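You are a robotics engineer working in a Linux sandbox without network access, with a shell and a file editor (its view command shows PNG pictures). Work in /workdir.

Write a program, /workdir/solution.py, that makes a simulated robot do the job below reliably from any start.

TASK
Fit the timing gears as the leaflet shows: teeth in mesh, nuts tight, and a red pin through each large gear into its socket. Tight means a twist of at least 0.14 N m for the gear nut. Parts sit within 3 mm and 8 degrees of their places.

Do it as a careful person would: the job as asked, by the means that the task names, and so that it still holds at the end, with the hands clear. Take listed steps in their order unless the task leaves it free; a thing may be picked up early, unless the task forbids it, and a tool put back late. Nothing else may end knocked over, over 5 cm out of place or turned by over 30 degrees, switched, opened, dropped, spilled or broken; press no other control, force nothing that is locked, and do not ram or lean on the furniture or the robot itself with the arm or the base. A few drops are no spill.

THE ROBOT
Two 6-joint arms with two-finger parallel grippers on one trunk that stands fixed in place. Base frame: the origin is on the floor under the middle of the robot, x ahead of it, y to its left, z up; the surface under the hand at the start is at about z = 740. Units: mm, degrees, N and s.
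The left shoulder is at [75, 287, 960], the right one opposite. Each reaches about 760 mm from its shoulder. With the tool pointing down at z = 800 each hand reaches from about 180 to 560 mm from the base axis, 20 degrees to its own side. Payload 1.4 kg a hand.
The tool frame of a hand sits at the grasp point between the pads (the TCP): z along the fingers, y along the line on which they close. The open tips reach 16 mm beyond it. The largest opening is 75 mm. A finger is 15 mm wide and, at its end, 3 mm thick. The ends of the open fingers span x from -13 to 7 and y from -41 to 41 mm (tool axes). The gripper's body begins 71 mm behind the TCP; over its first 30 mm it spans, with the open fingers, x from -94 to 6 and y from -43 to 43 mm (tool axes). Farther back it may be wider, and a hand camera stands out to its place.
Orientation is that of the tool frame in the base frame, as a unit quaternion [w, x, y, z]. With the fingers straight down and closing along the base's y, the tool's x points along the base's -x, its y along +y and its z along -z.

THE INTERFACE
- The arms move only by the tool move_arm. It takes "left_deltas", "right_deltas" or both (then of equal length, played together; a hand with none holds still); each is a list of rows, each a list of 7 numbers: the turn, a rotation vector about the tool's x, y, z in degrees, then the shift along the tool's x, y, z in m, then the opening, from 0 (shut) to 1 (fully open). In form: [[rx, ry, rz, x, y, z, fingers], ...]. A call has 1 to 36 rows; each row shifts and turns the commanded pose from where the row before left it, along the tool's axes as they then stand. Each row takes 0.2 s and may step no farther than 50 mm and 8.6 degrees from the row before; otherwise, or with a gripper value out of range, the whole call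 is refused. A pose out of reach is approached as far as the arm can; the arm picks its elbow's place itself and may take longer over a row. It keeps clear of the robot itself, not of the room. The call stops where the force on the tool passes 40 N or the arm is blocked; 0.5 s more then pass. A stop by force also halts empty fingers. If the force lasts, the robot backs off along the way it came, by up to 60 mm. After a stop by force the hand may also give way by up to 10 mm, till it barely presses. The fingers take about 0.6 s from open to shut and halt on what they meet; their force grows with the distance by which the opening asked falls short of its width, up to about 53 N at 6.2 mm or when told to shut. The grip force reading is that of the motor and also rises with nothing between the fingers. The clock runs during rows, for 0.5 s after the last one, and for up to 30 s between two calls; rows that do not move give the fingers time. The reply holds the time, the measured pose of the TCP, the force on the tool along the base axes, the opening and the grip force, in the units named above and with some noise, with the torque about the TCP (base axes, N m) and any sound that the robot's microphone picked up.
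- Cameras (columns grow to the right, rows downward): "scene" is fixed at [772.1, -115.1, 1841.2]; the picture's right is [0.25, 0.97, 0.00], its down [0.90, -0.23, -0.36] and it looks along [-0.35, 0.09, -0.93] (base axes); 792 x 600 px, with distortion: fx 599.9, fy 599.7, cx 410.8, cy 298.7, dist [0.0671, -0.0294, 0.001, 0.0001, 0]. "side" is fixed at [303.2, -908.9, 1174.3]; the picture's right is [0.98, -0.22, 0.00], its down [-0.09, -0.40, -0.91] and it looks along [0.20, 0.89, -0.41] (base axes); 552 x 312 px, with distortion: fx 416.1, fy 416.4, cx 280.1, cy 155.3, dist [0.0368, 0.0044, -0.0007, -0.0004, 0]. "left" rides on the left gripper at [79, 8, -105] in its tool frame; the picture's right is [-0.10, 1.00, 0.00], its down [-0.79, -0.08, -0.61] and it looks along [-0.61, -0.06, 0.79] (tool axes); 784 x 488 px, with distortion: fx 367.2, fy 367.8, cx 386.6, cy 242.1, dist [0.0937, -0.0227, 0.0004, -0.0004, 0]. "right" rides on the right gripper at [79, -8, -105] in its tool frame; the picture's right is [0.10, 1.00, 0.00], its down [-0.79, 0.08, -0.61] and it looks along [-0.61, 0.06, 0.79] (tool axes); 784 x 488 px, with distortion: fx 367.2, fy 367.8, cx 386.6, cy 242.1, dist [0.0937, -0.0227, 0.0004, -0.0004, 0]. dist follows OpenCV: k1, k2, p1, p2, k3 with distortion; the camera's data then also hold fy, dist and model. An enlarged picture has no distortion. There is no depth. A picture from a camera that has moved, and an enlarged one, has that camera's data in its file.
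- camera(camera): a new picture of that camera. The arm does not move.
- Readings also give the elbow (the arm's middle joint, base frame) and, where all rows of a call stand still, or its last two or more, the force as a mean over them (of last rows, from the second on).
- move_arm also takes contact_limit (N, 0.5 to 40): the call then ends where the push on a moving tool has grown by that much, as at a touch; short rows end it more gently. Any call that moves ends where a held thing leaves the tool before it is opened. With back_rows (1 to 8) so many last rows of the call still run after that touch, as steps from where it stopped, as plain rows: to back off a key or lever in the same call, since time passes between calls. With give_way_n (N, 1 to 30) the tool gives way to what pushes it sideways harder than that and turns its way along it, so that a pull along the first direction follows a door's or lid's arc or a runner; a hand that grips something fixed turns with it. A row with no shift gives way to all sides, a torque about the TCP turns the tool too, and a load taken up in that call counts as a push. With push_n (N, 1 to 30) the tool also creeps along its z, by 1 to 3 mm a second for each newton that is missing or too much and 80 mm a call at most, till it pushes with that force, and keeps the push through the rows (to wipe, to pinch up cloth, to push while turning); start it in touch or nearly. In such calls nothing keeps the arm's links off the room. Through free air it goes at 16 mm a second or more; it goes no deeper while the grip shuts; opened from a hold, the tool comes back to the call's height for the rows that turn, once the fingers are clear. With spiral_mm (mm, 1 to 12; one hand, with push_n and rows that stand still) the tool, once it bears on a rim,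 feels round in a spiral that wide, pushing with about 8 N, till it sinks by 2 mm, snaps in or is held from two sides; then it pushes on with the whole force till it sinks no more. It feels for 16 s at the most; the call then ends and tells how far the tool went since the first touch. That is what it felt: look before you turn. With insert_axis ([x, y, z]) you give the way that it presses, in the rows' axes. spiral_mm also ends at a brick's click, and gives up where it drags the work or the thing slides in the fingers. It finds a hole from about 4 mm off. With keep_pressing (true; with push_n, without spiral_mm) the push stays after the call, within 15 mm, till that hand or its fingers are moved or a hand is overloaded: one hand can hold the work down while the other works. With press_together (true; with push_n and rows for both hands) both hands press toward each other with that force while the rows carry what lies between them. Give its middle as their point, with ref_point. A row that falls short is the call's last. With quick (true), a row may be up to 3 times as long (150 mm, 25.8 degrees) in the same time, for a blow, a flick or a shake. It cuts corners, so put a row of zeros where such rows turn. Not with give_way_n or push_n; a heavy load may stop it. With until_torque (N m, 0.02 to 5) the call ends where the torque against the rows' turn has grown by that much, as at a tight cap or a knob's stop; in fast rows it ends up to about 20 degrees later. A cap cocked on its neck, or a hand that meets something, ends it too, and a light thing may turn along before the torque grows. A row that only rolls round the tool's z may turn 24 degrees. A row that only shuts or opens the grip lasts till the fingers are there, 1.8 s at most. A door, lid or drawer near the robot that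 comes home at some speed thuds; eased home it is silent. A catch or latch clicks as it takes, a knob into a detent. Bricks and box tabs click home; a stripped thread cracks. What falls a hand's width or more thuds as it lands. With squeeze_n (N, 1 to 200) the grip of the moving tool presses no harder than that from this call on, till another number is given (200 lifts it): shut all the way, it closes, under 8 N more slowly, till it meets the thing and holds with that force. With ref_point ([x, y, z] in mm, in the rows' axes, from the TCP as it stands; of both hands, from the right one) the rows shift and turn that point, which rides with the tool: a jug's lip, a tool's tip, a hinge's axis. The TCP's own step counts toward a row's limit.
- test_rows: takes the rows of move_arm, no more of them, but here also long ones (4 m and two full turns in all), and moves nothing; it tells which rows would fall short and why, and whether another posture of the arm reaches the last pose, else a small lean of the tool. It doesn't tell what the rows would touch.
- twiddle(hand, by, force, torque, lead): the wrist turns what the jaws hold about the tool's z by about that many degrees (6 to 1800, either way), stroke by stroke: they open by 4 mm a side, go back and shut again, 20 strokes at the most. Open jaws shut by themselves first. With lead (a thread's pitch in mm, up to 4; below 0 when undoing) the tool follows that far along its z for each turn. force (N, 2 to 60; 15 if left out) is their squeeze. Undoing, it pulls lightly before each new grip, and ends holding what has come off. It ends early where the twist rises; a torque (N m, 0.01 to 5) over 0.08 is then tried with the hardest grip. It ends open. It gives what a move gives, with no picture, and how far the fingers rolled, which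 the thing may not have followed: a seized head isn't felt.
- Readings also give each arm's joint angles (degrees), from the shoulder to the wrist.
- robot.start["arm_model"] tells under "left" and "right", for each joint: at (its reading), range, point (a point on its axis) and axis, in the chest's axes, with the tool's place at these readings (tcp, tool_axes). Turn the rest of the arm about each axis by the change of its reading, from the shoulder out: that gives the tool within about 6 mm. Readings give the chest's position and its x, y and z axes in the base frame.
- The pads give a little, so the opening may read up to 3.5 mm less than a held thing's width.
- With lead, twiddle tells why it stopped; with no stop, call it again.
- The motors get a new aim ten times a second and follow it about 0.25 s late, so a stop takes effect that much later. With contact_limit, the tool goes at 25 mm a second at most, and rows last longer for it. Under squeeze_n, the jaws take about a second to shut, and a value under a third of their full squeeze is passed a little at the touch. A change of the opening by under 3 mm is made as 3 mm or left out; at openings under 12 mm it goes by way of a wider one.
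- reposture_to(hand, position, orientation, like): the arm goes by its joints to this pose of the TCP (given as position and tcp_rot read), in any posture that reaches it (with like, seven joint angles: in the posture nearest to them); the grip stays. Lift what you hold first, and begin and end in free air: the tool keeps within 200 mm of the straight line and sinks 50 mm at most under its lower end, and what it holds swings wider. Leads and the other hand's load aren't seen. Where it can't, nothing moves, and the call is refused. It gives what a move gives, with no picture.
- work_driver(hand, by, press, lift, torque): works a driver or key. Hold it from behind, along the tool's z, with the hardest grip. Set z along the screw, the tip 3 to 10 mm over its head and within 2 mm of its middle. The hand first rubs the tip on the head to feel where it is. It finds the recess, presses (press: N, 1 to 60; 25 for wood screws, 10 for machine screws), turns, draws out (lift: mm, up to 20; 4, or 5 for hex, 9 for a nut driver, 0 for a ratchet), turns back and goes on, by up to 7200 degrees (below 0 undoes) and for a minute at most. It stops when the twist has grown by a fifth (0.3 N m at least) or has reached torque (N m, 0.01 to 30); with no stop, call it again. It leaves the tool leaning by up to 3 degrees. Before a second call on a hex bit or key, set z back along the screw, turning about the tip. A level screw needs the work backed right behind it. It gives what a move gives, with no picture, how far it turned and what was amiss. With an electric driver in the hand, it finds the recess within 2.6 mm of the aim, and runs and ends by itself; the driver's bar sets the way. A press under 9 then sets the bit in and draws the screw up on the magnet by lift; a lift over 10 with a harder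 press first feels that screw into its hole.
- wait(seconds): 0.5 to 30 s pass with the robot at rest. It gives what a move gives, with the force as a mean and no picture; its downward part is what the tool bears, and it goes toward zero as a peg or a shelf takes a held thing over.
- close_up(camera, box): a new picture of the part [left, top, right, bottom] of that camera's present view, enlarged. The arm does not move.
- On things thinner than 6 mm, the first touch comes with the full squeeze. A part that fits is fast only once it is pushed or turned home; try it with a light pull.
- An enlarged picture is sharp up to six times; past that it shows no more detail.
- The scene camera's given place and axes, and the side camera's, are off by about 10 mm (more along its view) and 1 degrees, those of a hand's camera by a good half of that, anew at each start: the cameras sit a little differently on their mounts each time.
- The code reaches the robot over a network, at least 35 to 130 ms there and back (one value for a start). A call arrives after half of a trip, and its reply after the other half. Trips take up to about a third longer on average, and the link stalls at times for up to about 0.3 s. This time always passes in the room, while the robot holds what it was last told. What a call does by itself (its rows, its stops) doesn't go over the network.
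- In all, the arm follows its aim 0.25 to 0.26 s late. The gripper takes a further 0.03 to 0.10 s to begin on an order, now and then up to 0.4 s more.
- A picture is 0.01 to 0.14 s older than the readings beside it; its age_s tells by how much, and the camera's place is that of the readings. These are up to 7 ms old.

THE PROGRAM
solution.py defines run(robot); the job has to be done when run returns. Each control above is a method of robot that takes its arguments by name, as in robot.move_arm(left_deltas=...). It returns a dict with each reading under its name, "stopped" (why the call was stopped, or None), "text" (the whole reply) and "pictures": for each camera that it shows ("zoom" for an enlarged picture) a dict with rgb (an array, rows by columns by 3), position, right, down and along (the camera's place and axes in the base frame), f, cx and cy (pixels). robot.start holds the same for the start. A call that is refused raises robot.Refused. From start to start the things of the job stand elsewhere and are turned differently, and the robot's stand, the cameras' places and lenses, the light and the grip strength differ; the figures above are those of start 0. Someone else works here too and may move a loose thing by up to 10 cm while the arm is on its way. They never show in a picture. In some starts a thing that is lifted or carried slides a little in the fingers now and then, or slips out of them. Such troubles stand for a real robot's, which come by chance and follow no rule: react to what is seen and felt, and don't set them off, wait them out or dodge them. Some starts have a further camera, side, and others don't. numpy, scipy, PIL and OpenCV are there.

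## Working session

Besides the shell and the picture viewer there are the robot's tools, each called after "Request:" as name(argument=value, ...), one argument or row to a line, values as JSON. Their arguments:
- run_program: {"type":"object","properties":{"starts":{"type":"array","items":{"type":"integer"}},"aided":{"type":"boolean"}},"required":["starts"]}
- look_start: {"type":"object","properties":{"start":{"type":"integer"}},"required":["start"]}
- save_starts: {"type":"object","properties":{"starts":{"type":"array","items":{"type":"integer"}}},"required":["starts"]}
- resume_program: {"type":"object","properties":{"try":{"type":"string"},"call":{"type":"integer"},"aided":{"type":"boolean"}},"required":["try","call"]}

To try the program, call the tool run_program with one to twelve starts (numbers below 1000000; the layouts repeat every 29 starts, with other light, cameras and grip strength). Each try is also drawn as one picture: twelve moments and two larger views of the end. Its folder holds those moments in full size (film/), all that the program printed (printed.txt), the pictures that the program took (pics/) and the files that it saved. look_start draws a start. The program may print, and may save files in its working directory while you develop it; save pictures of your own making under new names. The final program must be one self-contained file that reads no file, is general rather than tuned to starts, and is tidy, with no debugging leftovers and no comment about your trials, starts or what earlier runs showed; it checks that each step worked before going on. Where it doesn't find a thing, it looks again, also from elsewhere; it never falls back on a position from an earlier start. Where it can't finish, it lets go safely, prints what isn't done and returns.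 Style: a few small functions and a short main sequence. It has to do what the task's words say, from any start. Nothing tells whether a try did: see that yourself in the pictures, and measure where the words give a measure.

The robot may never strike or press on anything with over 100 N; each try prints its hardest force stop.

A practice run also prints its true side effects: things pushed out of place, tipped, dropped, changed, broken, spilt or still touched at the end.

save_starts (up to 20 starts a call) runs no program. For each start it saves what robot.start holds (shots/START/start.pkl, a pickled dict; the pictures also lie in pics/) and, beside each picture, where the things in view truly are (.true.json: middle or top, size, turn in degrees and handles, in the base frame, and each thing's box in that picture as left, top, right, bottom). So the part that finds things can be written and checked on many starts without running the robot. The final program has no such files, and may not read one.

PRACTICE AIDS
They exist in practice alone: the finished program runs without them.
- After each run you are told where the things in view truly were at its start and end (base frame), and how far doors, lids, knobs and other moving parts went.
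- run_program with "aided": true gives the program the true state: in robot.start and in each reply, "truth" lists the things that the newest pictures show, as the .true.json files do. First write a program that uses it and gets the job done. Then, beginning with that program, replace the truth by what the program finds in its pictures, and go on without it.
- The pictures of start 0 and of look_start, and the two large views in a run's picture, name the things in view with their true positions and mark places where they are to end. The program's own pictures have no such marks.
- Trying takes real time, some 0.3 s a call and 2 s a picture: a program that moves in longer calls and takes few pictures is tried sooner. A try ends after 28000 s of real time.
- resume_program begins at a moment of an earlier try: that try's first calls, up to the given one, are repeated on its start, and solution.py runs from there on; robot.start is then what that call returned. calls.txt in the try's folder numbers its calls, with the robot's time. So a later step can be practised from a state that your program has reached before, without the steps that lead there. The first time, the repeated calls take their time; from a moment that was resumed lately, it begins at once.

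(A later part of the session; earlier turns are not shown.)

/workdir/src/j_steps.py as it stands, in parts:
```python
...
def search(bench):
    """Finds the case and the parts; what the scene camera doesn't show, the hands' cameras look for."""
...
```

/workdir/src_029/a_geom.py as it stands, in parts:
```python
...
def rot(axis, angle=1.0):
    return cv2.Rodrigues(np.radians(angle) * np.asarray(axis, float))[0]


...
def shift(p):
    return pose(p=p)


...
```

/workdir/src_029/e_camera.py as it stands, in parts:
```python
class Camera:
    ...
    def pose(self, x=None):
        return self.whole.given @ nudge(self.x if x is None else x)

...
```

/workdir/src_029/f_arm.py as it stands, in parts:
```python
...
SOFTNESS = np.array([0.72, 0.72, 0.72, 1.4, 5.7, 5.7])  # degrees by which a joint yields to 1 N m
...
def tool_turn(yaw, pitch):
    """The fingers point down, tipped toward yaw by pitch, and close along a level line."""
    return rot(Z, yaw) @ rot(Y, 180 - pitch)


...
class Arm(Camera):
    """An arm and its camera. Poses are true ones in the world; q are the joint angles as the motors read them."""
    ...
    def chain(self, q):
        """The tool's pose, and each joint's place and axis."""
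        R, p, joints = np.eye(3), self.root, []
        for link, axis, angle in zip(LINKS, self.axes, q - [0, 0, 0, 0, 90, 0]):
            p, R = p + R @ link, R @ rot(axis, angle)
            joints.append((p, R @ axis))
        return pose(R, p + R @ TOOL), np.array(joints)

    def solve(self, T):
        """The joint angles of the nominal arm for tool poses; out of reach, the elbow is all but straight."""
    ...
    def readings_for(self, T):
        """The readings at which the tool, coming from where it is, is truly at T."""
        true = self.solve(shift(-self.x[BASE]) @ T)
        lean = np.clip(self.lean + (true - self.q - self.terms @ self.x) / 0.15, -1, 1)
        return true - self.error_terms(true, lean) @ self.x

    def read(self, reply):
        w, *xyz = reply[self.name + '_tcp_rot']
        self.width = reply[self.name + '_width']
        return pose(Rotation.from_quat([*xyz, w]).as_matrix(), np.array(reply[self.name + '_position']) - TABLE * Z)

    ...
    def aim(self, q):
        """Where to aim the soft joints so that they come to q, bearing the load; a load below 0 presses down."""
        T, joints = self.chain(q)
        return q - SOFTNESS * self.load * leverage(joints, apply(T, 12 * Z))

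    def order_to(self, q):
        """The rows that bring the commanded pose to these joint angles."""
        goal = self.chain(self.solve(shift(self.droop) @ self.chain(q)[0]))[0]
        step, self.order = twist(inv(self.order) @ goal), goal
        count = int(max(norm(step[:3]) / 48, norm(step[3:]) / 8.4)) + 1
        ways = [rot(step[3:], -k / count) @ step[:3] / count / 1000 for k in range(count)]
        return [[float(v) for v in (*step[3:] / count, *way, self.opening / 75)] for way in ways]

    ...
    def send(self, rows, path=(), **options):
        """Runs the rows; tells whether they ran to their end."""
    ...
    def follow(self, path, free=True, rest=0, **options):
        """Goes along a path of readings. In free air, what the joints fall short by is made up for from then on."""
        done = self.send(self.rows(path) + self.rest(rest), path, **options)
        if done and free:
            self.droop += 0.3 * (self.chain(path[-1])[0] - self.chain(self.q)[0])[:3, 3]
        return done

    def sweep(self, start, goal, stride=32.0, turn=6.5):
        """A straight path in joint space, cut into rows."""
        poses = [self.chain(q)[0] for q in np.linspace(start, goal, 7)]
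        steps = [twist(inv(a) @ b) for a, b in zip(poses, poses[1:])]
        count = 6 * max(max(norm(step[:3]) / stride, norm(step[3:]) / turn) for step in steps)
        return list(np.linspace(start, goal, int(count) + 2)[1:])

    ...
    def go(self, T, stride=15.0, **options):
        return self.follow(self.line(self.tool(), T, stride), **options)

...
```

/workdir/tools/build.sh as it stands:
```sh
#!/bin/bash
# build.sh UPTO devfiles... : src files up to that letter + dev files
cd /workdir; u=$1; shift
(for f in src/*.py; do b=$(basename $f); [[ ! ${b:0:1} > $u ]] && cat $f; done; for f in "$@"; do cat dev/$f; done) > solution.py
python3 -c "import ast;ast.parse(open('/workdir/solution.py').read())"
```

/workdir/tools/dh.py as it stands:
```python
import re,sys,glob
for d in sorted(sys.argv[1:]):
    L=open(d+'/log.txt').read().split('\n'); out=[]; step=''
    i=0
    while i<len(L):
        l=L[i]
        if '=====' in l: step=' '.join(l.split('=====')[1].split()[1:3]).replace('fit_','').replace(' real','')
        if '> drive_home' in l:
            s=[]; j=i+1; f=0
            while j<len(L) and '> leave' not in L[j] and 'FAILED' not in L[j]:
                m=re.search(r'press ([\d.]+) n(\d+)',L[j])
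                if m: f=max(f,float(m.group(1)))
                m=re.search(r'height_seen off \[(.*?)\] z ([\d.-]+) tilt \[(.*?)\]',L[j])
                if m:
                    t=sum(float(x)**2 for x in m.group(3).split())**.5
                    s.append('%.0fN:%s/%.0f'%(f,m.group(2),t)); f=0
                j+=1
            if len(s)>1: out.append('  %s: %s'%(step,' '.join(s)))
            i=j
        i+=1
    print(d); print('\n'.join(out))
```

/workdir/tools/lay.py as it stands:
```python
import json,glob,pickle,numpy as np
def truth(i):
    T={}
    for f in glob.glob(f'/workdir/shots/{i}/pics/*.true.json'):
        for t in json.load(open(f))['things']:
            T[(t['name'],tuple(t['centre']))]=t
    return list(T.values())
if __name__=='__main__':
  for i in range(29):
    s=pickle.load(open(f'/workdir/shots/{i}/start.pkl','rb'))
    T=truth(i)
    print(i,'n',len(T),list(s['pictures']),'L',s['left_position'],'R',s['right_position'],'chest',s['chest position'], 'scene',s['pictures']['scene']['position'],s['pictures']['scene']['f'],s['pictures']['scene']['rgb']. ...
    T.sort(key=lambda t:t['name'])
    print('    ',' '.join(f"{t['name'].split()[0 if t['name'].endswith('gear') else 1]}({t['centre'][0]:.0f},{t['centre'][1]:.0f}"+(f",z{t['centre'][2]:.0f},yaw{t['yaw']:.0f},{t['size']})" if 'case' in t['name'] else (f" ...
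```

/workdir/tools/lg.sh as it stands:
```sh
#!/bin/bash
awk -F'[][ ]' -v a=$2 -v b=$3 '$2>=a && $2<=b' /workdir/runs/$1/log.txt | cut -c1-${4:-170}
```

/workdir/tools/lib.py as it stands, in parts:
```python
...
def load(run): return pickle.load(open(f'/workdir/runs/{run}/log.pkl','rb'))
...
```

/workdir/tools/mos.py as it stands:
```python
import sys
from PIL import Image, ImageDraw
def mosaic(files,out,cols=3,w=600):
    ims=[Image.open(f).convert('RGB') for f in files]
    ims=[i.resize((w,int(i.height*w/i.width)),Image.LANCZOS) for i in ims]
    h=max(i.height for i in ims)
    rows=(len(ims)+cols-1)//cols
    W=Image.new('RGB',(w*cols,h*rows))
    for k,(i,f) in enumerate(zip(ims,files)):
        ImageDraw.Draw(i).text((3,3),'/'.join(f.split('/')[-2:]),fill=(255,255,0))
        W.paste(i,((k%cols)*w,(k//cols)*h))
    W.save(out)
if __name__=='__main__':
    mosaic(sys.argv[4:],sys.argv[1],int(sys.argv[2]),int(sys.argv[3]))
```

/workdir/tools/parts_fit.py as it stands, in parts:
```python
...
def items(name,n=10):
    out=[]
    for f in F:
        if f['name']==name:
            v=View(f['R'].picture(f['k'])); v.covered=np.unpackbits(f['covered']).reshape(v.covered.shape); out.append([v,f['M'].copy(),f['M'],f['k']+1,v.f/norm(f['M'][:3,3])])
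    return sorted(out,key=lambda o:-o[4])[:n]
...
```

Request:
run_program(
  starts=[4,10,24,2,7,23],
)

```text
start 4: the program ran to its end; ended at 283 s after 236 calls; force stops 0; side effects: none; picture: runs/030_start4/film.png
truly, at the start (base frame, mm): idler bush middle [387.0, 170.0, 752.0], turned 155.0 degrees; idler gear middle [638.0, 451.0, 752.0], turned -5.0 degrees; gear washer middle [565.0, -216.0, 754.0], turned -90.0 degrees; crank gear middle [697.0, 355.0, 752.0], turned -37.0 degrees; gear washer middle [565.0, -272.0, 754.0], turned -90.0 degrees; cam gear middle [422.0, 270.0, 752.0], turned 96.0 degrees; gear washer middle [565.0, -328.0, 754.0], turned -90.0 degrees; pump gear middle [671.0, -244.0, 752.0], turned -145.0 degrees; gear washer middle [565.0, -384.0, 754.0], turned -90.0 degrees; timing pin middle [485.0, -300.0, 766.0], turned -95.0 degrees; timing pin middle [420.0, -262.0, 766.0], turned 155.0 degrees; gear nut middle [762.0, -149.0, 746.0], turned 151.0 degrees; gear nut middle [400.0, 0.0, 746.0], turned -141.0 degrees; gear nut middle [413.0, -63.0, 746.0], turned 28.0 degrees; gear nut middle [721.0, -100.0, 746.0], turned 143.0 degrees; timing case middle [575.0, 2.0, 771.0], turned -90.0 degrees
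truly, at the end (base frame, mm): idler bush middle [580.0, 0.0, 770.0], turned 133.0 degrees; idler gear middle [581.0, 0.0, 770.0], turned -46.0 degrees; gear washer middle [565.0, -216.0, 754.0], turned -90.0 degrees; crank gear middle [697.0, 355.0, 752.0], turned -37.0 degrees; gear washer middle [565.0, -272.0, 754.0], turned -90.0 degrees; cam gear middle [607.0, 72.0, 770.0], turned 70.0 degrees; gear washer middle [565.0, -328.0, 754.0], turned -90.0 degrees; pump gear middle [671.0, -244.0, 752.0], turned -145.0 degrees; gear washer middle [565.0, -384.0, 754.0], turned -90.0 degrees; timing pin middle [485.0, -300.0, 766.0], turned -95.0 degrees; timing pin middle [420.0, -262.0, 766.0], turned 155.0 degrees; gear nut middle [762.0, -149.0, 746.0], turned 151.0 degrees; gear nut middle [400.0, 0.0, 746.0], turned -141.0 degrees; gear nut middle [413.0, -63.0, 746.0], turned 28.0 degrees; gear nut middle [721.0, -100.0, 746.0], turned 143.0 degrees
end 4 calls 236 real 314

start 10: the program ran to its end; ended at 312 s after 268 calls; force stops 0; side effects: none; picture: runs/030_start10/film.png
truly, at the start (base frame, mm): idler bush middle [362.0, 237.0, 752.0], turned -97.0 degrees; idler gear middle [648.0, 311.0, 752.0], turned -92.0 degrees; gear washer middle [515.0, -116.0, 754.0], turned -90.0 degrees; crank gear middle [497.0, 568.0, 752.0], turned -26.0 degrees; gear washer middle [515.0, -172.0, 754.0], turned -90.0 degrees; cam gear middle [421.0, 442.0, 752.0], turned 39.0 degrees; gear washer middle [515.0, -228.0, 754.0], turned -90.0 degrees; pump gear middle [760.0, -204.0, 752.0], turned -79.0 degrees; gear washer middle [515.0, -284.0, 754.0], turned -90.0 degrees; timing pin middle [515.0, -367.0, 766.0], turned 116.0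 degrees; timing pin middle [571.0, -112.0, 766.0], turned -48.0 degrees; gear nut middle [685.0, -46.0, 746.0], turned 108.0 degrees; gear nut middle [613.0, -139.0, 746.0], turned 38.0 degrees; gear nut middle [357.0, -38.0, 746.0], turned -176.0 degrees; gear nut middle [647.0, -94.0, 746.0], turned 137.0 degrees; timing case middle [525.0, 102.0, 771.0], turned -90.0 degrees
truly, at the end (base frame, mm): idler bush middle [530.0, 100.0, 770.0], turned -99.0 degrees; idler gear middle [530.0, 100.0, 770.0], turned -126.0 degrees; gear washer middle [515.0, -116.0, 754.0], turned -90.0 degrees; crank gear middle [497.0, 568.0, 752.0], turned -26.0 degrees; gear washer middle [515.0, -172.0, 754.0], turned -90.0 degrees; cam gear middle [556.0, 172.0, 770.0], turned 58.0 degrees; gear washer middle [515.0, -228.0, 754.0], turned -90.0 degrees; pump gear middle [760.0, -204.0, 752.0], turned -79.0 degrees; gear washer middle [515.0, -284.0, 754.0], turned -90.0 degrees; timing pin middle [515.0, -367.0, 766.0], turned 116.0 degrees; timing pin middle [571.0, -112.0, 766.0], turned -48.0 degrees; gear nut middle [685.0, -46.0, 746.0], turned 108.0 degrees; gear nut middle [613.0, -139.0, 746.0], turned 38.0 degrees; gear nut middle [357.0, -38.0, 746.0], turned -176.0 degrees; gear nut middle [647.0, -94.0, 746.0], turned 137.0 degrees
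T1[69] the bush is not where it should be
end 4 calls 268 real 393

start 24: the program ran to its end; ended at 348 s after 277 calls; force stops 0; side effects: none; picture: runs/030_start24/film.png
truly, at the start (base frame, mm): idler bush middle [569.0, 364.0, 752.0], turned 34.0 degrees; idler gear middle [506.0, 229.0, 752.0], turned 81.0 degrees; gear washer middle [565.0, -266.0, 754.0], turned -90.0 degrees; crank gear middle [421.0, 30.0, 752.0], turned -173.0 degrees; gear washer middle [565.0, -322.0, 754.0], turned -90.0 degrees; cam gear middle [680.0, 225.0, 752.0], turned -150.0 degrees; gear washer middle [565.0, -378.0, 754.0], turned -90.0 degrees; pump gear middle [693.0, -295.0, 752.0], turned -38.0 degrees; gear washer middle [565.0, -434.0, 754.0], turned -90.0 degrees; timing pin middle [432.0, -475.0, 766.0], turned -59.0 degrees; timing pin middle [481.0, -218.0, 766.0], turned 104.0 degrees; gear nut middle [408.0, -91.0, 746.0], turned 141.0 degrees; gear nut middle [460.0, -336.0, 746.0], turned 95.0 degrees; gear nut middle [714.0, -154.0, 746.0], turned -134.0 degrees; gear nut middle [521.0, -244.0, 746.0], turned -171.0 degrees; timing case middle [575.0, -48.0, 771.0], turned -90.0 degrees
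truly, at the end (base frame, mm): idler bush middle [580.0, -50.0, 770.0], turned -10.0 degrees; idler gear middle [580.0, -50.0, 770.0], turned 66.0 degrees; gear washer middle [565.0, -266.0, 754.0], turned -90.0 degrees; crank gear middle [421.0, 30.0, 752.0], turned -173.0 degrees; gear washer middle [565.0, -322.0, 754.0], turned -90.0 degrees; cam gear middle [606.0, 22.0, 770.0], turned 68.0 degrees; gear washer middle [565.0, -378.0, 754.0], turned -90.0 degrees; pump gear middle [693.0, -295.0, 752.0], turned -38.0 degrees; gear washer middle [565.0, -434.0, 754.0], turned -90.0 degrees; timing pin middle [432.0, -475.0, 766.0], turned -59.0 degrees; timing pin middle [481.0, -218.0, 766.0], turned 104.0 degrees; gear nut middle [408.0, -91.0, 746.0], turned 141.0 degrees; gear nut middle [460.0, -336.0, 746.0], turned 95.0 degrees; gear nut middle [714.0, -154.0, 746.0], turned -134.0 degrees; gear nut middle [521.0, -244.0, 746.0], turned -171.0 degrees
end 4 calls 277 real 399

start 2: the program ran to its end; ended at 423 s after 322 calls; force stops 0; side effects: none; picture: runs/030_start2/film.png
truly, at the start (base frame, mm): idler bush middle [434.0, 249.0, 752.0], turned -17.0 degrees; idler gear middle [496.0, 170.0, 752.0], turned -13.0 degrees; gear washer middle [515.0, -316.0, 754.0], turned -90.0 degrees; crank gear middle [664.0, 114.0, 752.0], turned 150.0 degrees; gear washer middle [515.0, -372.0, 754.0], turned -90.0 degrees; cam gear middle [333.0, -166.0, 752.0], turned -116.0 degrees; gear washer middle [515.0, -428.0, 754.0], turned -90.0 degrees; pump gear middle [750.0, -401.0, 752.0], turned 20.0 degrees; gear washer middle [515.0, -484.0, 754.0], turned -90.0 degrees; timing pin middle [649.0, -565.0, 766.0], turned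 54.0 degrees; timing pin middle [461.0, -315.0, 766.0], turned 168.0 degrees; gear nut middle [667.0, -63.0, 746.0], turned 50.0 degrees; gear nut middle [449.0, -461.0, 746.0], turned 138.0 degrees; gear nut middle [404.0, -338.0, 746.0], turned -120.0 degrees; gear nut middle [359.0, -321.0, 746.0], turned 100.0 degrees; timing case middle [525.0, -98.0, 771.0], turned -90.0 degrees
truly, at the end (base frame, mm): idler bush middle [530.0, -100.0, 770.0], turned -87.0 degrees; idler gear middle [530.0, -100.0, 770.0], turned -27.0 degrees; gear washer middle [515.0, -316.0, 754.0], turned -90.0 degrees; crank gear middle [664.0, 114.0, 752.0], turned 150.0 degrees; gear washer middle [515.0, -372.0, 754.0], turned -90.0 degrees; cam gear middle [556.0, -28.0, 770.0], turned 67.0 degrees; gear washer middle [515.0, -428.0, 754.0], turned -90.0 degrees; pump gear middle [750.0, -401.0, 752.0], turned 20.0 degrees; gear washer middle [515.0, -484.0, 754.0], turned -90.0 degrees; timing pin middle [649.0, -565.0, 766.0], turned 54.0 degrees; timing pin middle [461.0, -315.0, 766.0], turned 168.0 degrees; gear nut middle [667.0, -63.0, 746.0], turned 50.0 degrees; gear nut middle [449.0, -461.0, 746.0], turned 138.0 degrees; gear nut middle [404.0, -338.0, 746.0], turned -120.0 degrees; gear nut middle [359.0, -321.0, 746.0], turned 100.0 degrees
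end 4 calls 322 real 459

start 7: the program ran to its end; ended at 297 s after 243 calls; force stops 0; side effects: none; picture: runs/030_start7/film.png
truly, at the start (base frame, mm): idler bush middle [695.0, 452.0, 752.0], turned -98.0 degrees; idler gear middle [451.0, 300.0, 752.0], turned -58.0 degrees; gear washer middle [566.0, -161.0, 754.0], turned -95.0 degrees; crank gear middle [556.0, 278.0, 752.0], turned 43.0 degrees; gear washer middle [565.0, -222.0, 754.0], turned -90.0 degrees; cam gear middle [391.0, 105.0, 752.0], turned -28.0 degrees; gear washer middle [565.0, -278.0, 754.0], turned -90.0 degrees; pump gear middle [691.0, -208.0, 752.0], turned -108.0 degrees; gear washer middle [565.0, -334.0, 754.0], turned -90.0 degrees; timing pin middle [428.0, -137.0, 766.0], turned 151.0 degrees; timing pin middle [732.0, -364.0, 766.0], turned 14.0 degrees; gear nut middle [483.0, -245.0, 746.0], turned 62.0 degrees; gear nut middle [473.0, -174.0, 746.0], turned -94.0 degrees; gear nut middle [424.0, -57.0, 746.0], turned 178.0 degrees; gear nut middle [459.0, -303.0, 746.0], turned -172.0 degrees; timing case middle [575.0, 52.0, 771.0], turned -90.0 degrees
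truly, at the end (base frame, mm): idler bush middle [580.0, 50.0, 770.0], turned -132.0 degrees; idler gear middle [580.0, 50.0, 770.0], turned -72.0 degrees; gear washer middle [566.0, -161.0, 754.0], turned -95.0 degrees; crank gear middle [556.0, 278.0, 752.0], turned 43.0 degrees; gear washer middle [565.0, -222.0, 754.0], turned -90.0 degrees; cam gear middle [606.0, 123.0, 770.0], turned 67.0 degrees; gear washer middle [565.0, -278.0, 754.0], turned -90.0 degrees; pump gear middle [691.0, -208.0, 752.0], turned -108.0 degrees; gear washer middle [565.0, -334.0, 754.0], turned -90.0 degrees; timing pin middle [428.0, -137.0, 766.0], turned 151.0 degrees; timing pin middle [732.0, -364.0, 766.0], turned 14.0 degrees; gear nut middle [483.0, -245.0, 746.0], turned 62.0 degrees; gear nut middle [473.0, -174.0, 746.0], turned -94.0 degrees; gear nut middle [424.0, -57.0, 746.0], turned 178.0 degrees; gear nut middle [459.0, -303.0, 746.0], turned -172.0 degrees
end 4 calls 243 real 353

start 23: the program ran to its end; ended at 324 s after 254 calls; force stops 0; side effects: none; picture: runs/030_start23/film.png
truly, at the start (base frame, mm): idler bush middle [454.0, 162.0, 752.0], turned 113.0 degrees; idler gear middle [708.0, 397.0, 752.0], turned -18.0 degrees; gear washer middle [515.0, -266.0, 754.0], turned -90.0 degrees; crank gear middle [456.0, 241.0, 752.0], turned 45.0 degrees; gear washer middle [515.0, -322.0, 754.0], turned -90.0 degrees; cam gear middle [655.0, 179.0, 752.0], turned 154.0 degrees; gear washer middle [515.0, -378.0, 754.0], turned -90.0 degrees; pump gear middle [611.0, -282.0, 752.0], turned -99.0 degrees; gear washer middle [515.0, -434.0, 754.0], turned -90.0 degrees; timing pin middle [333.0, -231.0, 766.0], turned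 -149.0 degrees; timing pin middle [639.0, -343.0, 747.0], turned -10.0 degrees; gear nut middle [614.0, -555.0, 746.0], turned -74.0 degrees; gear nut middle [463.0, -267.0, 746.0], turned 117.0 degrees; gear nut middle [519.0, -526.0, 746.0], turned 37.0 degrees; gear nut middle [391.0, -181.0, 746.0], turned 61.0 degrees; timing case middle [525.0, -48.0, 771.0], turned -90.0 degrees
truly, at the end (base frame, mm): idler bush middle [530.0, -50.0, 770.0], turned 90.0 degrees; idler gear middle [531.0, -50.0, 770.0], turned -88.0 degrees; gear washer middle [515.0, -266.0, 754.0], turned -90.0 degrees; crank gear middle [456.0, 241.0, 752.0], turned 45.0 degrees; gear washer middle [515.0, -322.0, 754.0], turned -90.0 degrees; cam gear middle [556.0, 23.0, 770.0], turned 66.0 degrees; gear washer middle [515.0, -378.0, 754.0], turned -90.0 degrees; pump gear middle [611.0, -282.0, 752.0], turned -99.0 degrees; gear washer middle [515.0, -434.0, 754.0], turned -90.0 degrees; timing pin middle [333.0, -231.0, 766.0], turned -149.0 degrees; timing pin middle [639.0, -343.0, 747.0], turned -10.0 degrees; gear nut middle [614.0, -555.0, 746.0], turned -74.0 degrees; gear nut middle [463.0, -267.0, 746.0], turned 117.0 degrees; gear nut middle [519.0, -526.0, 746.0], turned 37.0 degrees; gear nut middle [391.0, -181.0, 746.0], turned 61.0 degrees
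end 4 calls 254 real 347
```

```bash
cd /workdir; python3 tools/dh.py runs/030*; for s in 4 2; do a=$(grep "> drive_home" runs/030_start$s/log.txt | tail -1 | sed 's/^\[\([0-9]*\).*/\1/'); tools/lg.sh 030_start$s $a 999 130 | grep "press\|height_seen"; done
```

```text
runs/030_start10
  gear idler: 4N:37.5/1 7N:35.4/1 14N:32.8/7 24N:18.3/3
runs/030_start2
  gear idler: 4N:37.9/1 7N:33.5/1 14N:18.2/2
runs/030_start23
  gear idler: 4N:35.1/0 7N:33.0/0 14N:17.6/0
runs/030_start24
  gear idler: 4N:37.8/1 7N:34.1/1 14N:17.9/0
runs/030_start4
  gear idler: 4N:35.4/0 7N:33.4/0 14N:17.6/0
runs/030_start7
  gear idler: 4N:35.9/0 7N:34.5/0 14N:19.6/1 19N:17.6/0
[206 t245]   press 0.0 n1 at (-0.0 0.0 36.1 y-30.5 t0.8) F [0.1, -0.1, -1.1]
[207 t246]   press 4.0 n1 at (0.9 -0.3 35.1 y-30.5 t0.2) F [-1.0, 0.1, 4.4]
[210 t248]   height_seen off [ 0.67 -0.11] z 35.4 tilt [ 0.22 -0.24] yaw -0.1
[211 t252]   press 7.0 n4 at (1.9 -1.8 34.0 y-31.0 t0.3) F [-2.0, 1.0, 6.5]
[214 t253]   height_seen off [ 1.51 -0.58] z 33.4 tilt [0.14 0.18] yaw -0.5
[215 t256]   press 14.0 n4 at (2.0 -1.4 18.5 y-31.2 t0.4) F [-3.6, 0.9, 12.5]
[216 t259]   press 14.0 n4 at (2.2 -1.7 18.4 y-31.2 t0.1) F [-1.8, 1.8, 14.1]
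[217 t260]   press 5.0 n1 at (1.8 -1.1 18.1 y-30.6 t0.4) F [0.7, -0.7, 0.7]
[221 t262]   height_seen off [ 1.36 -0.41] z 17.6 tilt [ 0.22 -0.17] yaw -0.0
[289 t377]   height_seen off [-0.21  0.68] z 38.5 tilt [ 0.77 -0.52] yaw -0.0
[290 t379]   press 4.0 n1 at (-1.2 -0.2 38.5 y-11.6 t0.8) F [0.5, -0.2, 1.0]
[294 t381]   height_seen off [-0.19  0.58] z 37.9 tilt [ 0.81 -0.49] yaw -0.1
[295 t385]   press 7.0 n4 at (0.9 -1.1 34.9 y-12.1 t0.6) F [-1.7, 1.7, 4.4]
[296 t389]   press 7.0 n4 at (0.6 -1.6 34.1 y-12.0 t0.2) F [-2.4, 2.2, 5.0]
[299 t390]   height_seen off [ 1.42 -0.77] z 33.5 tilt [ 0.47 -0.33] yaw -0.4
[300 t393]   press 14.0 n4 at (0.8 -1.3 26.7 y-12.1 t0.2) F [-3.7, 2.5, 11.1]
[301 t396]   press 14.0 n4 at (0.5 -1.4 20.3 y-12.0 t0.1) F [-4.1, 4.5, 12.0]
[302 t398]   press 14.0 n4 at (0.8 -1.4 18.6 y-12.1 t0.2) F [-5.3, 4.5, 13.2]
[303 t400]   press 5.0 n1 at (0.3 -0.1 18.6 y-11.5 t0.4) F [1.5, -2.6, -2.4]
[307 t402]   height_seen off [0.21 0.1 ] z 18.2 tilt [ 1.44 -0.66] yaw 0.4
```

```bash
cd /workdir; for s in 10; do a=$(grep "> drive_home" runs/030_start$s/log.txt | tail -1 | sed 's/^\[\([0-9]*\).*/\1/'); grep plan_move runs/030_start$s/log.txt | tail -1 | cut -c1-200; tools/lg.sh 030_start$s $((a-3)) 999 130 | grep -v "case "; done
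```

```text
[188 t212]   plan_move left pick (635.1 318.8 29.5 y2.4 t145.0) goal (525.3 106.1 17.6 y-21.0 t0.0) tool (518.0 108.9 47.1 y-21.0 t145.0) direct True
[225 t253]   press 0.0 n1 at (1.0 -0.5 39.2 y-21.3 t0.6) F [-0.6, 0.2, 1.3]
[227 t254]   held 0.89 moved [-0.02 -0.01 -0.01 -0.03  0.02  0.  ]
[228 t254]   height_seen off [ 1.12 -0.36] z 38.6 tilt [ 0.53 -0.44] yaw -0.1
[228 t254]  > drive_home  left (525.3 106.1 17.6 y-21.0 t0.0)
[229 t256]   press 4.0 n1 at (1.2 -0.4 38.0 y-21.3 t0.6) F [-2.3, 1.3, 7.3]
[231 t257]   held 0.86 moved [ 0.08 -0.01 -0.04  0.03  0.3   0.08]
[232 t257]   height_seen off [ 1.15 -0.43] z 37.5 tilt [ 0.85 -0.48] yaw -0.1
[233 t261]   press 7.0 n4 at (1.5 -1.1 36.0 y-21.6 t0.5) F [-2.2, 1.2, 9.5]
[236 t263]   held 0.84 moved [-0.02  0.03 -0.03 -0.04  0.95  0.19]
[237 t263]   height_seen off [ 1.3 -0.3] z 35.4 tilt [ 1.27 -0.17] yaw -0.5
[238 t266]   press 14.0 n4 at (2.9 -1.9 32.2 y-21.7 t0.5) F [-5.5, 2.5, 14.0]
[239 t269]   press 14.0 n4 at (3.9 -3.2 31.2 y-21.4 t0.8) F [-6.6, 3.0, 16.5]
[240 t270]   press 5.0 n1 at (3.3 -2.2 32.0 y-21.3 t0.5) F [-0.2, -0.1, 1.0]
[242 t271]   held 0.29 moved [-0.72 -0.11  0.17  0.68  5.26  1.39]
[242 t271]   held 0.57 moved [ 0.73 -0.08 -2.22 -0.07  7.59 -0.06]
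[243 t271]   height_seen off [ 0.46 -0.22] z 32.8 tilt [ 6.52 -2.79] yaw -0.1
[244 t275]   press 19.0 n4 at (3.1 -1.4 26.9 y-22.7 t1.0) F [-8.4, 3.8, 20.6]
[245 t278]   press 19.0 n4 at (2.6 -2.2 22.8 y-22.5 t1.2) F [-11.3, 4.6, 22.8]
[246 t281]   press 19.0 n4 at (2.6 -2.7 19.1 y-22.2 t1.2) F [-10.8, 5.1, 23.8]
[247 t283]   press 19.0 n4 at (2.7 -2.7 19.1 y-22.1 t1.1) F [-12.1, 5.3, 23.3]
[248 t285]   press 5.0 n1 at (1.4 -1.5 19.3 y-21.8 t0.0) F [-1.2, 0.7, 0.7]
[250 t286]   held 0.35 moved [-0.25 -0.21  0.05  0.14  1.75 -1.07]
[250 t286]   held 0.37 moved [ 0.47 -0.22 -1.26 -0.2   2.08 -1.54]
[250 t286]   TROUBLE in see_held the idler gear has shifted in the grip
[251 t289]   press 24.0 n4 at (1.9 -2.0 14.7 y-22.2 t1.2) F [-13.1, 5.7, 28.2]
[252 t290]   press 5.0 n1 at (2.1 -1.9 18.5 y-21.6 t0.3) F [-3.3, 0.2, 2.6]
[254 t292]   held 0.29 moved [-0.2  -0.13  0.24 -0.44 -0.2  -0.7 ]
[254 t292]   held 0.73 moved [ 0.75  0.03 -0.96 -3.32  2.61 -3.46]
[255 t292]   height_seen off [ 0.47 -0.31] z 18.3 tilt [ 2.6  -0.69] yaw 4.4
[255 t292]  > leave  left idler 
[258 t296]   > sits  left idler gear@(525.8 105.8 18.3 y-16.6 t2.7)  1.50
[261 t298]    inspect left idler gear@(525.4 106.0 18.0 y-16.5 t1.5) 0.89 case:(0.1 -0.1 18.0 y-16.8 t1.5)
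[265 t303]  inspect left large gear@(551.7 178.6 17.3 y58.5 t0.1) 0.93 case:(26.7 72.4 17.3 y58.3 t0.1)
[266 t303]  inspect left idler gear@(525.5 106.1 17.9 y-16.5 t1.2) 0.86 case:(0.2 -0.1 17.9 y-16.8 t1.2)
[266 t303]  see_gears timing [-8.0]
[266 t303]  > free_hands 
[268 t312]  END
```

```bash
cd /workdir/tools; cat > soft.py <<'E'
from lib import *
import sys,glob
class R: pass
D=[]
for d in sorted(glob.glob('/workdir/runs/030_*'))+sorted(glob.glob('/workdir/runs/029_start1*')):
    start,LOG=pickle.load(open(d+'/log.pkl','rb')); r=R(); r.start=start
    arms={n:Arm(r,n) for n in('left','right')}
    for k,(name,_,kw,rep,_) in enumerate(LOG):
        if name!='move_arm': continue
        n='left' if 'left_deltas' in kw else 'right'; a=arms[n]
        for row in kw[n+'_deltas']: a.order=a.order@pose(rot(row[:3]),np.array(row[3:6])*1000)
        T=a.read(rep)
        if rep['stopped'] or 'out of reach' in rep['text']: a.order=T; continue
        F=np.array(rep[n+'_wrist_force']); M=np.array(rep[n+'_ft_torque'])
        q=a.solve(T); _,J=a.chain(q)
        tau=np.array([ax@(np.cross((T[:3,3]-p)/1000,F)+M) for p,ax in J])
        D.append((d[-10:],k+1,F,M,tau,q-a.solve(a.order),q,T))
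big=[x for x in D if x[2][2]>9]
print(len(D),len(big))
tau=np.array([x[4] for x in D]); dq=np.array([x[5] for x in D])
for j in range(6):
    A=np.c_[tau[:,j],np.ones(len(D))]; c,*_=np.linalg.lstsq(A,dq[:,j],rcond=None); print(j,c.round(3),'res',np.std(dq[:,j]-A@c).round(3),'tau sd',tau[:,j].std().round(2))
for x in big[:26]: print(x[0],x[1],x[2],x[3],'tau',x[4].round(2)[1:4],'dq',x[5].round(2)[1:4],'ratio',(x[5]/x[4]).round(2)[1:4])
E
python3 soft.py
```

```text
3107 48
0 [ 0.15 -0.02] res 0.335 tau sd 0.32
1 [ 0.65 -0.1 ] res 0.766 tau sd 1.2
2 [0.4  0.11] res 1.215 tau sd 0.75
3 [0.26 0.07] res 1.076 tau sd 0.42
4 [0.57 0.03] res 0.357 tau sd 0.11
5 [ 1.55 -0.12] res 0.348 tau sd 0.07
30_start10 233 [-2.2  1.2  9.5] [-0.02  0.08 -0.07] tau [-4.17 -2.01 -0.26] dq [-2.37  0.4  -0.52] ratio [ 0.57 -0.2   1.99]
30_start10 238 [-5.5  2.5 14. ] [ 0.04 -0.06 -0.04] tau [-5.88 -2.23 -0.08] dq [-4.55 -0.76 -2.85] ratio [ 0.77  0.34 36.98]
30_start10 239 [-6.6  3.  16.5] [ 0.1  -0.09  0.04] tau [-6.92 -2.58 -0.07] dq [-5.19 -0.97 -2.77] ratio [ 0.75  0.38 37.64]
30_start10 244 [-8.4  3.8 20.6] [ 0.04 -0.13 -0.11] tau [-8.53 -3.17 -0.83] dq [-5.77 -1.46 -5.74] ratio [0.68 0.46 6.91]
30_start10 245 [-11.3   4.6  22.8] [-0.07 -0.18 -0.08] tau [-9.12 -2.77 -0.61] dq [-6.7  -1.18 -5.84] ratio [0.73 0.42 9.64]
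30_start10 246 [-10.8   5.1  23.8] [-0.11 -0.25 -0.09] tau [-9.69 -3.19 -0.87] dq [-6.69 -1.23 -5.76] ratio [0.69 0.39 6.64]
30_start10 247 [-12.1   5.3  23.3] [-0.13 -0.24 -0.07] tau [-9.22 -2.55 -0.52] dq [-6.63 -1.41 -5.46] ratio [ 0.72  0.55 10.45]
30_start10 251 [-13.1   5.7  28.2] [-0.12 -0.32 -0.07] tau [-11.34  -3.57  -0.98] dq [-7.81 -2.03 -7.59] ratio [0.69 0.57 7.71]
030_start2 300 [-3.7  2.5 11.1] [-0.01 -0.01 -0.05] tau [-5.84 -2.72 -0.43] dq [-5.57  0.02 -4.6 ] ratio [ 0.95 -0.01 10.75]
030_start2 301 [-4.1  4.5 12. ] [-0.02 -0.02 -0.07] tau [-6.08 -2.53 -0.2 ] dq [-5.61 -0.18 -4.37] ratio [ 0.92  0.07 21.66]
030_start2 302 [-5.3  4.5 13.2] [-0.02 -0.09 -0.07] tau [-6.68 -2.75 -0.22] dq [-5.91 -0.21 -4.17] ratio [ 0.88  0.07 19.16]
30_start23 233 [-3.  -1.6 12.9] [ 0.02 -0.02 -0.04] tau [-6.02 -2.72  0.09] dq [-4.47 -2.25 -0.52] ratio [ 0.74  0.83 -5.78]
30_start23 234 [-2.4 -0.8 11.2] [0.   0.   0.02] tau [-5.26 -2.45 -0.02] dq [-4.62 -1.58 -1.23] ratio [ 0.88  0.65 81.33]
30_start23 235 [-3.5 -1.2 12.7] [ 0.07 -0.08 -0.02] tau [-5.92 -2.62  0.07] dq [-4.96 -1.52 -1.11] ratio [  0.84   0.58 -16.39]
30_start24 258 [-3.4  2.9 11.1] [ 0.   -0.02 -0.03] tau [-5.95 -2.81 -0.47] dq [-4.1  -2.98 -2.09] ratio [0.69 1.06 4.49]
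30_start24 259 [-4.6  3.6 12.5] [-0.06 -0.03 -0.02] tau [-6.56 -2.92 -0.39] dq [-4.14 -3.01 -2.05] ratio [0.63 1.03 5.25]
030_start4 215 [-3.6  0.9 12.5] [-0.02 -0.18 -0.04] tau [-6.74 -3.35 -0.52] dq [-3.71 -2.72 -1.91] ratio [0.55 0.81 3.7 ]
030_start4 216 [-1.8  1.8 14.1] [ 0.04 -0.04 -0.07] tau [-7.7  -4.07 -0.79] dq [-4.95 -2.42 -1.27] ratio [0.64 0.6  1.61]
030_start7 217 [-2.2  1.5 11.3] [ 0.01  0.02 -0.05] tau [-5.84 -2.97 -0.47] dq [-4.16 -2.71 -1.65] ratio [0.71 0.91 3.54]
030_start7 218 [-3.6  1.4 13.3] [ 0.05 -0.05 -0.04] tau [-6.78 -3.29 -0.43] dq [-4.45 -3.06 -1.08] ratio [0.66 0.93 2.54]
030_start7 219 [-2.2  1.4 12.6] [ 0.06  0.02 -0.02] tau [-6.53 -3.37 -0.59] dq [-4.7  -2.65 -1.37] ratio [0.72 0.78 2.33]
030_start7 224 [-5.1  2.4 18.7] [-0.06  0.   -0.05] tau [-9.46 -4.52 -0.62] dq [-6.29 -3.92 -2.65] ratio [0.66 0.87 4.29]
029_start1 234 [-1.1  1.3 10. ] [ 0.06  0.06 -0.06] tau [-5.02 -2.54 -0.16] dq [-3.11 -0.33  1.58] ratio [ 0.62  0.13 -9.93]
029_start1 238 [-3.   2.4 11.1] [ 0.    0.04 -0.02] tau [-5.29 -2.26  0.25] dq [-4.27 -0.98  0.55] ratio [0.81 0.43 2.22]
029_start1 243 [-0.9  1.3 14.6] [ 0.05 -0.06 -0.19] tau [-7.58 -4.03 -0.58] dq [-5.68 -1.55 -1.78] ratio [0.75 0.39 3.08]
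29_start10 194 [-6.1  1.7 10.4] [0.07 0.06 0.02] tau [-4.   -0.92  0.6 ] dq [-3.84 -0.4   2.  ] ratio [0.96 0.43 3.34]
```

```bash
cd /workdir/tools; cat >> soft.py <<'E'
print('----')
P=[(a,b) for a,b in zip(D,D[1:]) if a[0]==b[0] and abs(a[6]-b[6]).max()<6 and abs(a[2][2]-b[2][2])>5]
dt=np.array([b[4]-a[4] for a,b in P]); dd=np.array([b[5]-a[5] for a,b in P]); print(len(P))
for j in range(6):
    c=(dt[:,j]@dd[:,j])/(dt[:,j]@dt[:,j]); print(j,round(c,3),'res',np.std(dd[:,j]-c*dt[:,j]).round(2),'sd',dt[:,j].std().round(2))
c,*_=np.linalg.lstsq(dt[:,1:4],dd[:,1:4],rcond=None); print(c.T.round(2), np.std(dd[:,1:4]-dt[:,1:4]@c,0))
for (a,b),t,d in list(zip(P,dt,dd))[:24]: print(b[0],b[1],'dF',(b[2]-a[2]).round(1),'dtau',t[1:4].round(2),'ddq',d[1:4].round(2),'dq',(b[6]-a[6])[1:4].round(2))
E
python3 soft.py | sed -n '/^----/,$p'
```

```text
----
71
0 0.003 res 0.12 sd 0.37
1 0.597 res 0.9 sd 5.06
2 0.702 res 0.6 sd 2.35
3 2.165 res 1.69 sd 0.54
4 1.619 res 0.49 sd 0.17
5 3.267 res 0.29 sd 0.08
[[ 0.87 -0.57 -0.18]
 [ 0.21  0.29 -0.13]
 [ 1.12 -2.35  2.95]] [0.82 0.54 1.09]
30_start10 229 dF [-1.7  1.1  6. ] dtau [-2.6  -1.14 -0.07] ddq [-2.19 -1.04 -0.39] dq [ 0.12  0.22 -0.26]
30_start10 240 dF [  6.4  -3.1 -15.5] dtau [ 6.43  2.3  -0.01] ddq [4.14 2.07 0.94] dq [-0.22 -0.37  0.61]
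30_start10 248 dF [ 10.9  -4.6 -22.6] dtau [9.07 2.79 0.66] ddq [5.66 2.77 3.99] dq [-0.18 -1.11  1.82]
30_start10 251 dF [-11.9   5.   27.5] dtau [-11.18  -3.81  -1.13] ddq [-6.84 -3.39 -6.11] dq [ 0.76  1.78 -2.97]
30_start10 252 dF [  9.8  -5.5 -25.6] dtau [10.5   3.8   1.18] ddq [6.84 3.13 6.34] dq [-0.55 -2.    2.95]
030_start2 159 dF [-2.2 -0.5  5.5] dtau [-2.19 -0.75  0.29] ddq [-1.7  -0.75  0.87] dq [ 0.79  0.75 -0.87]
030_start2 197 dF [-1.1 -0.2  6.3] dtau [-3.2  -1.62 -0.14] ddq [-0.77 -1.69 -0.71] dq [ 1.56  0.46 -1.51]
030_start2 300 dF [-1.3  0.3  6.1] dtau [-3.41 -1.86 -0.54] ddq [-2.61 -0.84 -3.02] dq [ 0.39  1.85 -2.51]
030_start2 303 dF [  6.8  -7.1 -15.6] dtau [ 7.63  2.78 -0.09] ddq [4.91 1.53 2.56] dq [-0.05 -1.08  1.36]
30_start23 150 dF [-0.2  1.6  5.4] dtau [-2.92 -1.61 -0.38] ddq [-0.82 -1.66 -0.75] dq [ 1.54  0.37 -1.43]
30_start23 185 dF [0.  1.2 6.4] dtau [-2.33 -1.39 -0.83] ddq [-1.42 -0.46 -2.54] dq [ 1.8   0.14 -3.68]
30_start23 236 dF [ 2.1  1.1 -9.3] dtau [4.38 2.   0.02] ddq [3.63 1.99 0.73] dq [-0.27 -0.05  0.04]
30_start24 135 dF [-1.4 -0.5  9. ] dtau [-2.85 -1.51 -0.51] ddq [-1.76 -0.77 -0.95] dq [ 1.46  0.31 -2.2 ]
30_start24 136 dF [ 2.9  0.5 -8.3] dtau [2.23 0.61 0.01] ddq [ 0.58  0.91 -1.46] dq [-0.12 -0.27  0.55]
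30_start24 177 dF [-1.8  0.2  5.4] dtau [-2.83 -1.35 -0.11] ddq [-1.54  0.07  1.06] dq [-0.41  1.26 -1.25]
30_start24 249 dF [-2.6  0.7  6.5] dtau [-3.51 -1.68 -0.24] ddq [-1.91 -1.47 -0.33] dq [ 0.18  0.04 -0.09]
30_start24 260 dF [  4.9  -4.8 -12.7] dtau [6.51 2.71 0.21] ddq [3.68 2.19 2.32] dq [-0.26 -0.39  0.41]
030_start4 159 dF [-0.4 -0.7 -5.1] dtau [2.83 1.62 0.39] ddq [-0.24  1.7  -1.03] dq [ 1.47 -3.41  3.14]
030_start4 207 dF [-1.1  0.2  5.5] dtau [-3.   -1.58 -0.28] ddq [-2.43 -0.32 -1.09] dq [-0.32  1.24 -1.27]
030_start4 215 dF [-1.6 -0.1  6. ] dtau [-3.42 -1.83 -0.48] ddq [-1.36 -2.14 -1.77] dq [ 1.82  0.16 -1.3 ]
030_start4 217 dF [  2.5  -2.5 -13.4] dtau [7.14 3.56 0.52] ddq [4.32 1.51 1.89] dq [ 0.25 -1.07  0.83]
030_start7 220 dF [  0.   -1.4 -10.5] dtau [5.65 3.25 0.8 ] ddq [3.72 2.18 1.41] dq [-0.38 -0.08  0.28]
030_start7 224 dF [-2.9  2.4 16.6] dtau [-8.59 -4.4  -0.83] ddq [-5.31 -3.45 -2.69] dq [ 0.23  1.78 -2.44]
030_start7 225 dF [  4.7  -2.8 -17.9] dtau [9.04 4.3  0.57] ddq [5.45 3.56 2.11] dq [-0.66 -0.13  0.51]
```

```bash
cd /workdir/tools; sed -i "s#sorted(glob.glob('/workdir/runs/029_start1\*'))#sorted(glob.glob('/workdir/runs/029_start*'))#" soft.py; cat >> soft.py <<'E'
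print('====')
P=[(a,b) for a,b in zip(D,D[1:]) if a[0]==b[0] and abs(a[6]-b[6]).max()<4 and abs(a[2][2]-b[2][2])>9]
dt=np.array([b[4]-a[4] for a,b in P]); dd=np.array([b[5]-a[5] for a,b in P]); print(len(P))
for j in range(6): print(j,'fwd %.2f'%((dt[:,j]@dd[:,j])/(dt[:,j]@dt[:,j])),'inv %.2f'%((dd[:,j]@dd[:,j])/(dt[:,j]@dd[:,j])),'corr %.2f'%np.corrcoef(dt[:,j],dd[:,j])[0,1])
import matplotlib; matplotlib.use('Agg'); import matplotlib.pyplot as plt
f,ax=plt.subplots(1,3,figsize=(12,4))
names=sorted({b[0] for a,b in P})
for j in range(3):
    ax[j].scatter(dd[:,j+1],dt[:,j+1],c=[names.index(b[0]) for a,b in P],cmap='tab20',s=14); ax[j].grid(); ax[j].set_title('j%d'%(j+2))
plt.savefig('/tmp/soft.png',dpi=80)
E
python3 soft.py | sed -n '/^====/,$p'
```

```text
====
71
0 fwd 0.10 inv 1.12 corr 0.30
1 fwd 0.66 inv 0.68 corr 0.99
2 fwd 0.71 inv 0.76 corr 0.97
3 fwd 2.96 inv 6.05 corr 0.70
4 fwd 2.23 inv 5.36 corr 0.66
5 fwd 4.12 inv 9.31 corr 0.66Traceback (most recent call last):
  File "/workdir/tools/soft.py", line 35, in <module>
    import matplotlib; matplotlib.use('Agg'); import matplotlib.pyplot as plt
    ^^^^^^^^^^^^^^^^^
ModuleNotFoundError: No module named 'matplotlib'
```

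```bash
cd /workdir; cat > dev/softx.py <<'E'


np.set_printoptions(suppress=True, precision=2, linewidth=220)
def run(robot):
    arm = Arm(robot, 'right'); arm.opening = 0
    def tau():
        r = robot.wait(seconds=1); T = arm.read(r); q = arm.solve(T); _, J = arm.chain(q)
        F, M = np.array(r['right_wrist_force']), np.array(r['right_ft_torque'])
        return F, np.array([ax @ (np.cross((T[:3, 3] - p) / 1000, F) + M) for p, ax in J]), q - arm.solve(arm.order), T[:3, 3]
    T = pose(tool_turn(-35, 35), (470, -620, 90))
    arm.follow(arm.sweep(arm.q, arm.readings_for(shift(60 * Z) @ T)))
    for z in range(60, -40, -6):
        T[2, 3] = z; arm.go(T); 
        if arm.chain(arm.q)[0][2, 3] - arm.chain(arm.readings_for(T))[0][2, 3] > 5: break
    arm.droop[:] = 0; q0 = arm.q.copy(); print('touch', z, q0)
    for s4, load in (1.4, 5), (1.4, 12), (3, 12), (5.7, 12), (5.7, 20), (3, 20), (1.4, 20), (1.4, 5), (5.7, 5):
        SOFTNESS[3] = s4; arm.load = -load
        goal = arm.aim(q0); start = arm.solve(arm.order)
        arm.send([r for q in np.linspace(start, goal, 6)[1:] for r in arm.order_to(q)])
        F, t, d, p = tau(); print(s4, load, 'F', F, 'tau', t[1:4], 'dq', d[1:4], 'p', p)
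    arm.load = 0; T[2, 3] = 100; arm.go(T)
E
tools/build.sh f softx.py
```

```text
(no output)
```

Request:
run_program(
  starts=[26],
)

```text
start 26: the program ran to its end; ended at 47 s after 31 calls; force stops 0; side effects: none; picture: runs/031_start26/film.png
truly, at the start (base frame, mm): idler bush middle [327.0, 294.0, 752.0], turned 44.0 degrees; idler gear middle [479.0, 418.0, 752.0], turned -151.0 degrees; gear washer middle [365.0, -166.0, 754.0], turned -90.0 degrees; crank gear middle [468.0, 291.0, 752.0], turned -142.0 degrees; gear washer middle [365.0, -222.0, 754.0], turned -90.0 degrees; cam gear middle [206.0, 115.0, 752.0], turned 170.0 degrees; gear washer middle [365.0, -278.0, 754.0], turned -90.0 degrees; pump gear middle [221.0, -256.0, 752.0], turned -4.0 degrees; gear washer middle [364.0, -340.0, 754.0], turned -89.0 degrees; timing pin middle [418.0, -300.0, 766.0], turned 62.0 degrees; timing pin middle [430.0, -117.0, 766.0], turned 72.0 degrees; gear nut middle [246.0, -348.0, 746.0], turned -139.0 degrees; gear nut middle [607.0, -316.0, 746.0], turned -46.0 degrees; gear nut middle [277.0, -163.0, 746.0], turned -123.0 degrees; gear nut middle [514.0, -244.0, 746.0], turned 149.0 degrees; timing case middle [375.0, 52.0, 771.0], turned -90.0 degrees
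truly, at the end (base frame, mm): idler bush middle [327.0, 294.0, 752.0], turned 44.0 degrees; idler gear middle [479.0, 418.0, 752.0], turned -151.0 degrees; gear washer middle [365.0, -166.0, 754.0], turned -90.0 degrees; crank gear middle [468.0, 291.0, 752.0], turned -142.0 degrees; gear washer middle [365.0, -222.0, 754.0], turned -90.0 degrees; cam gear middle [206.0, 115.0, 752.0], turned 170.0 degrees; gear washer middle [365.0, -278.0, 754.0], turned -90.0 degrees; pump gear middle [221.0, -256.0, 752.0], turned -4.0 degrees; gear washer middle [364.0, -340.0, 754.0], turned -89.0 degrees; timing pin middle [418.0, -300.0, 766.0], turned 62.0 degrees; timing pin middle [430.0, -117.0, 766.0], turned 72.0 degrees; gear nut middle [246.0, -348.0, 746.0], turned -139.0 degrees; gear nut middle [607.0, -316.0, 746.0], turned -46.0 degrees; gear nut middle [277.0, -163.0, 746.0], turned -123.0 degrees; gear nut middle [514.0, -244.0, 746.0], turned 149.0 degrees; timing case middle [375.0, 52.0, 771.0], turned -90.0 degrees
touch 0 [-38.43  49.73  92.13   2.47  87.84  -2.77]
1.4 5 F [-2.3  0.8  7.5] tau [-3.28 -1.38 -0.25] dq [-1.89 -0.87 -0.97] p [ 473.  -622.    13.7]
1.4 12 F [-5.2  3.8 16. ] tau [-6.73 -2.41 -0.27] dq [-4.41 -2.13 -2.42] p [ 471.8 -622.2   12.3]
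3 12 F [-2.   1.4 13.7] tau [-6.37 -3.2  -0.89] dq [-4.47 -1.99 -4.64] p [ 471.6 -621.8   12.2]
5.7 12 F [-0.9  1.1 12.2] tau [-5.87 -3.17 -0.97] dq [-4.27 -2.76 -6.88] p [ 471. -621.   12.]
5.7 20 F [-0.1 -0.1  2.9] tau [-1.47 -0.89 -0.31] dq [-0.01 -0.    0.02] p [ 472.9 -622.9   14.7]
3 20 F [-3.4  3.1 22.9] tau [-10.51  -5.12  -1.4 ] dq [-7.42 -3.02 -7.81] p [ 468.7 -620.5    9.2]
1.4 20 F [-5.8  4.4 24.3] tau [-10.66  -4.54  -1.01] dq [-7.58 -2.44 -5.57] p [ 470.6 -621.    10. ]
1.4 5 F [-1.7  2.2  5.1] tau [-2.05 -0.56  0.02] dq [-2.02 -0.42 -1.53] p [ 472.3 -622.3   13.5]
5.7 5 F [ 1.5 -0.4  4.9] tau [-2.79 -2.05 -0.86] dq [-1.87 -0.99 -3.02] p [ 472.  -622.2   13.5]
```

```bash
cd /workdir; sed -n '20,27p' runs/031_start26/calls.txt | cut -c1-200; cat > tools/tiltstat.py <<'E'
import re,sys,numpy as np,collections
S=collections.defaultdict(list)
for d in sys.argv[1:]:
    yaw=None; first=0
    for l in open(d+'/log.txt'):
        m=re.search(r'> bring  (.*?) *$',l)
        if m: kind=m.group(1)
        m=re.search(r'plan_move.* tool \(\S+ \S+ \S+ y(\S+) t(\S+)\)',l)
        if m: yaw=np.radians(float(m.group(1))); pitch=180-float(m.group(2)); first=2
        m=re.search(r'height_seen off \[(.*?)\] z ([\d.-]+) tilt \[(.*?)\]',l)
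        if m and first:
            first-=1; t=np.array(m.group(3).split(),float); o=np.array(m.group(1).split(),float); u=np.array([np.cos(yaw),np.sin(yaw)]); v=np.array([-u[1],u[0]])
            S[kind].append((pitch,t@u,t@v,o@u,o@v))
for k,v in S.items(): v=np.array(v); print(k,len(v),'pitch,tilt out,tilt side,off out,off side',np.median(v,0).round(2),'sd',v.std(0).round(2))
E
python3 tools/tiltstat.py runs/029*
```

```text
20 28.4 s wait
21 30.5 s move_arm
22 32.0 s wait
23 33.6 s move_arm
24 35.2 s wait
25 36.7 s move_arm
26 38.3 s wait
27 39.9 s move_arm
bush 22 pitch,tilt out,tilt side,off out,off side [24.    0.18 -0.06 -0.09  0.32] sd [8.68 0.22 0.13 1.23 0.84]
large gear 44 pitch,tilt out,tilt side,off out,off side [24.    0.85  0.09 -0.9   0.27] sd [9.65 0.81 0.41 1.71 0.99]
idler gear 30 pitch,tilt out,tilt side,off out,off side [30.    0.84 -0.13 -0.97  0.29] sd [8.88 0.65 0.2  2.92 1.08]
crank gear 22 pitch,tilt out,tilt side,off out,off side [16.    0.27 -0.1  -0.    0.32] sd [9.5  0.64 0.21 1.43 0.57]
washer 47 pitch,tilt out,tilt side,off out,off side [ 2.4e+01  1.8e-01 -1.0e-02 -5.0e-02 -2.4e-01] sd [9.47 0.56 0.18 1.07 1.11]
nut 48 pitch,tilt out,tilt side,off out,off side [24.    0.04  0.03  0.29 -0.06] sd [8.18 0.53 0.2  1.33 0.91]
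pin 32 pitch,tilt out,tilt side,off out,off side [30.    0.08 -0.06 -0.14  0.21] sd [7.65 0.34 0.25 0.95 0.85]
```

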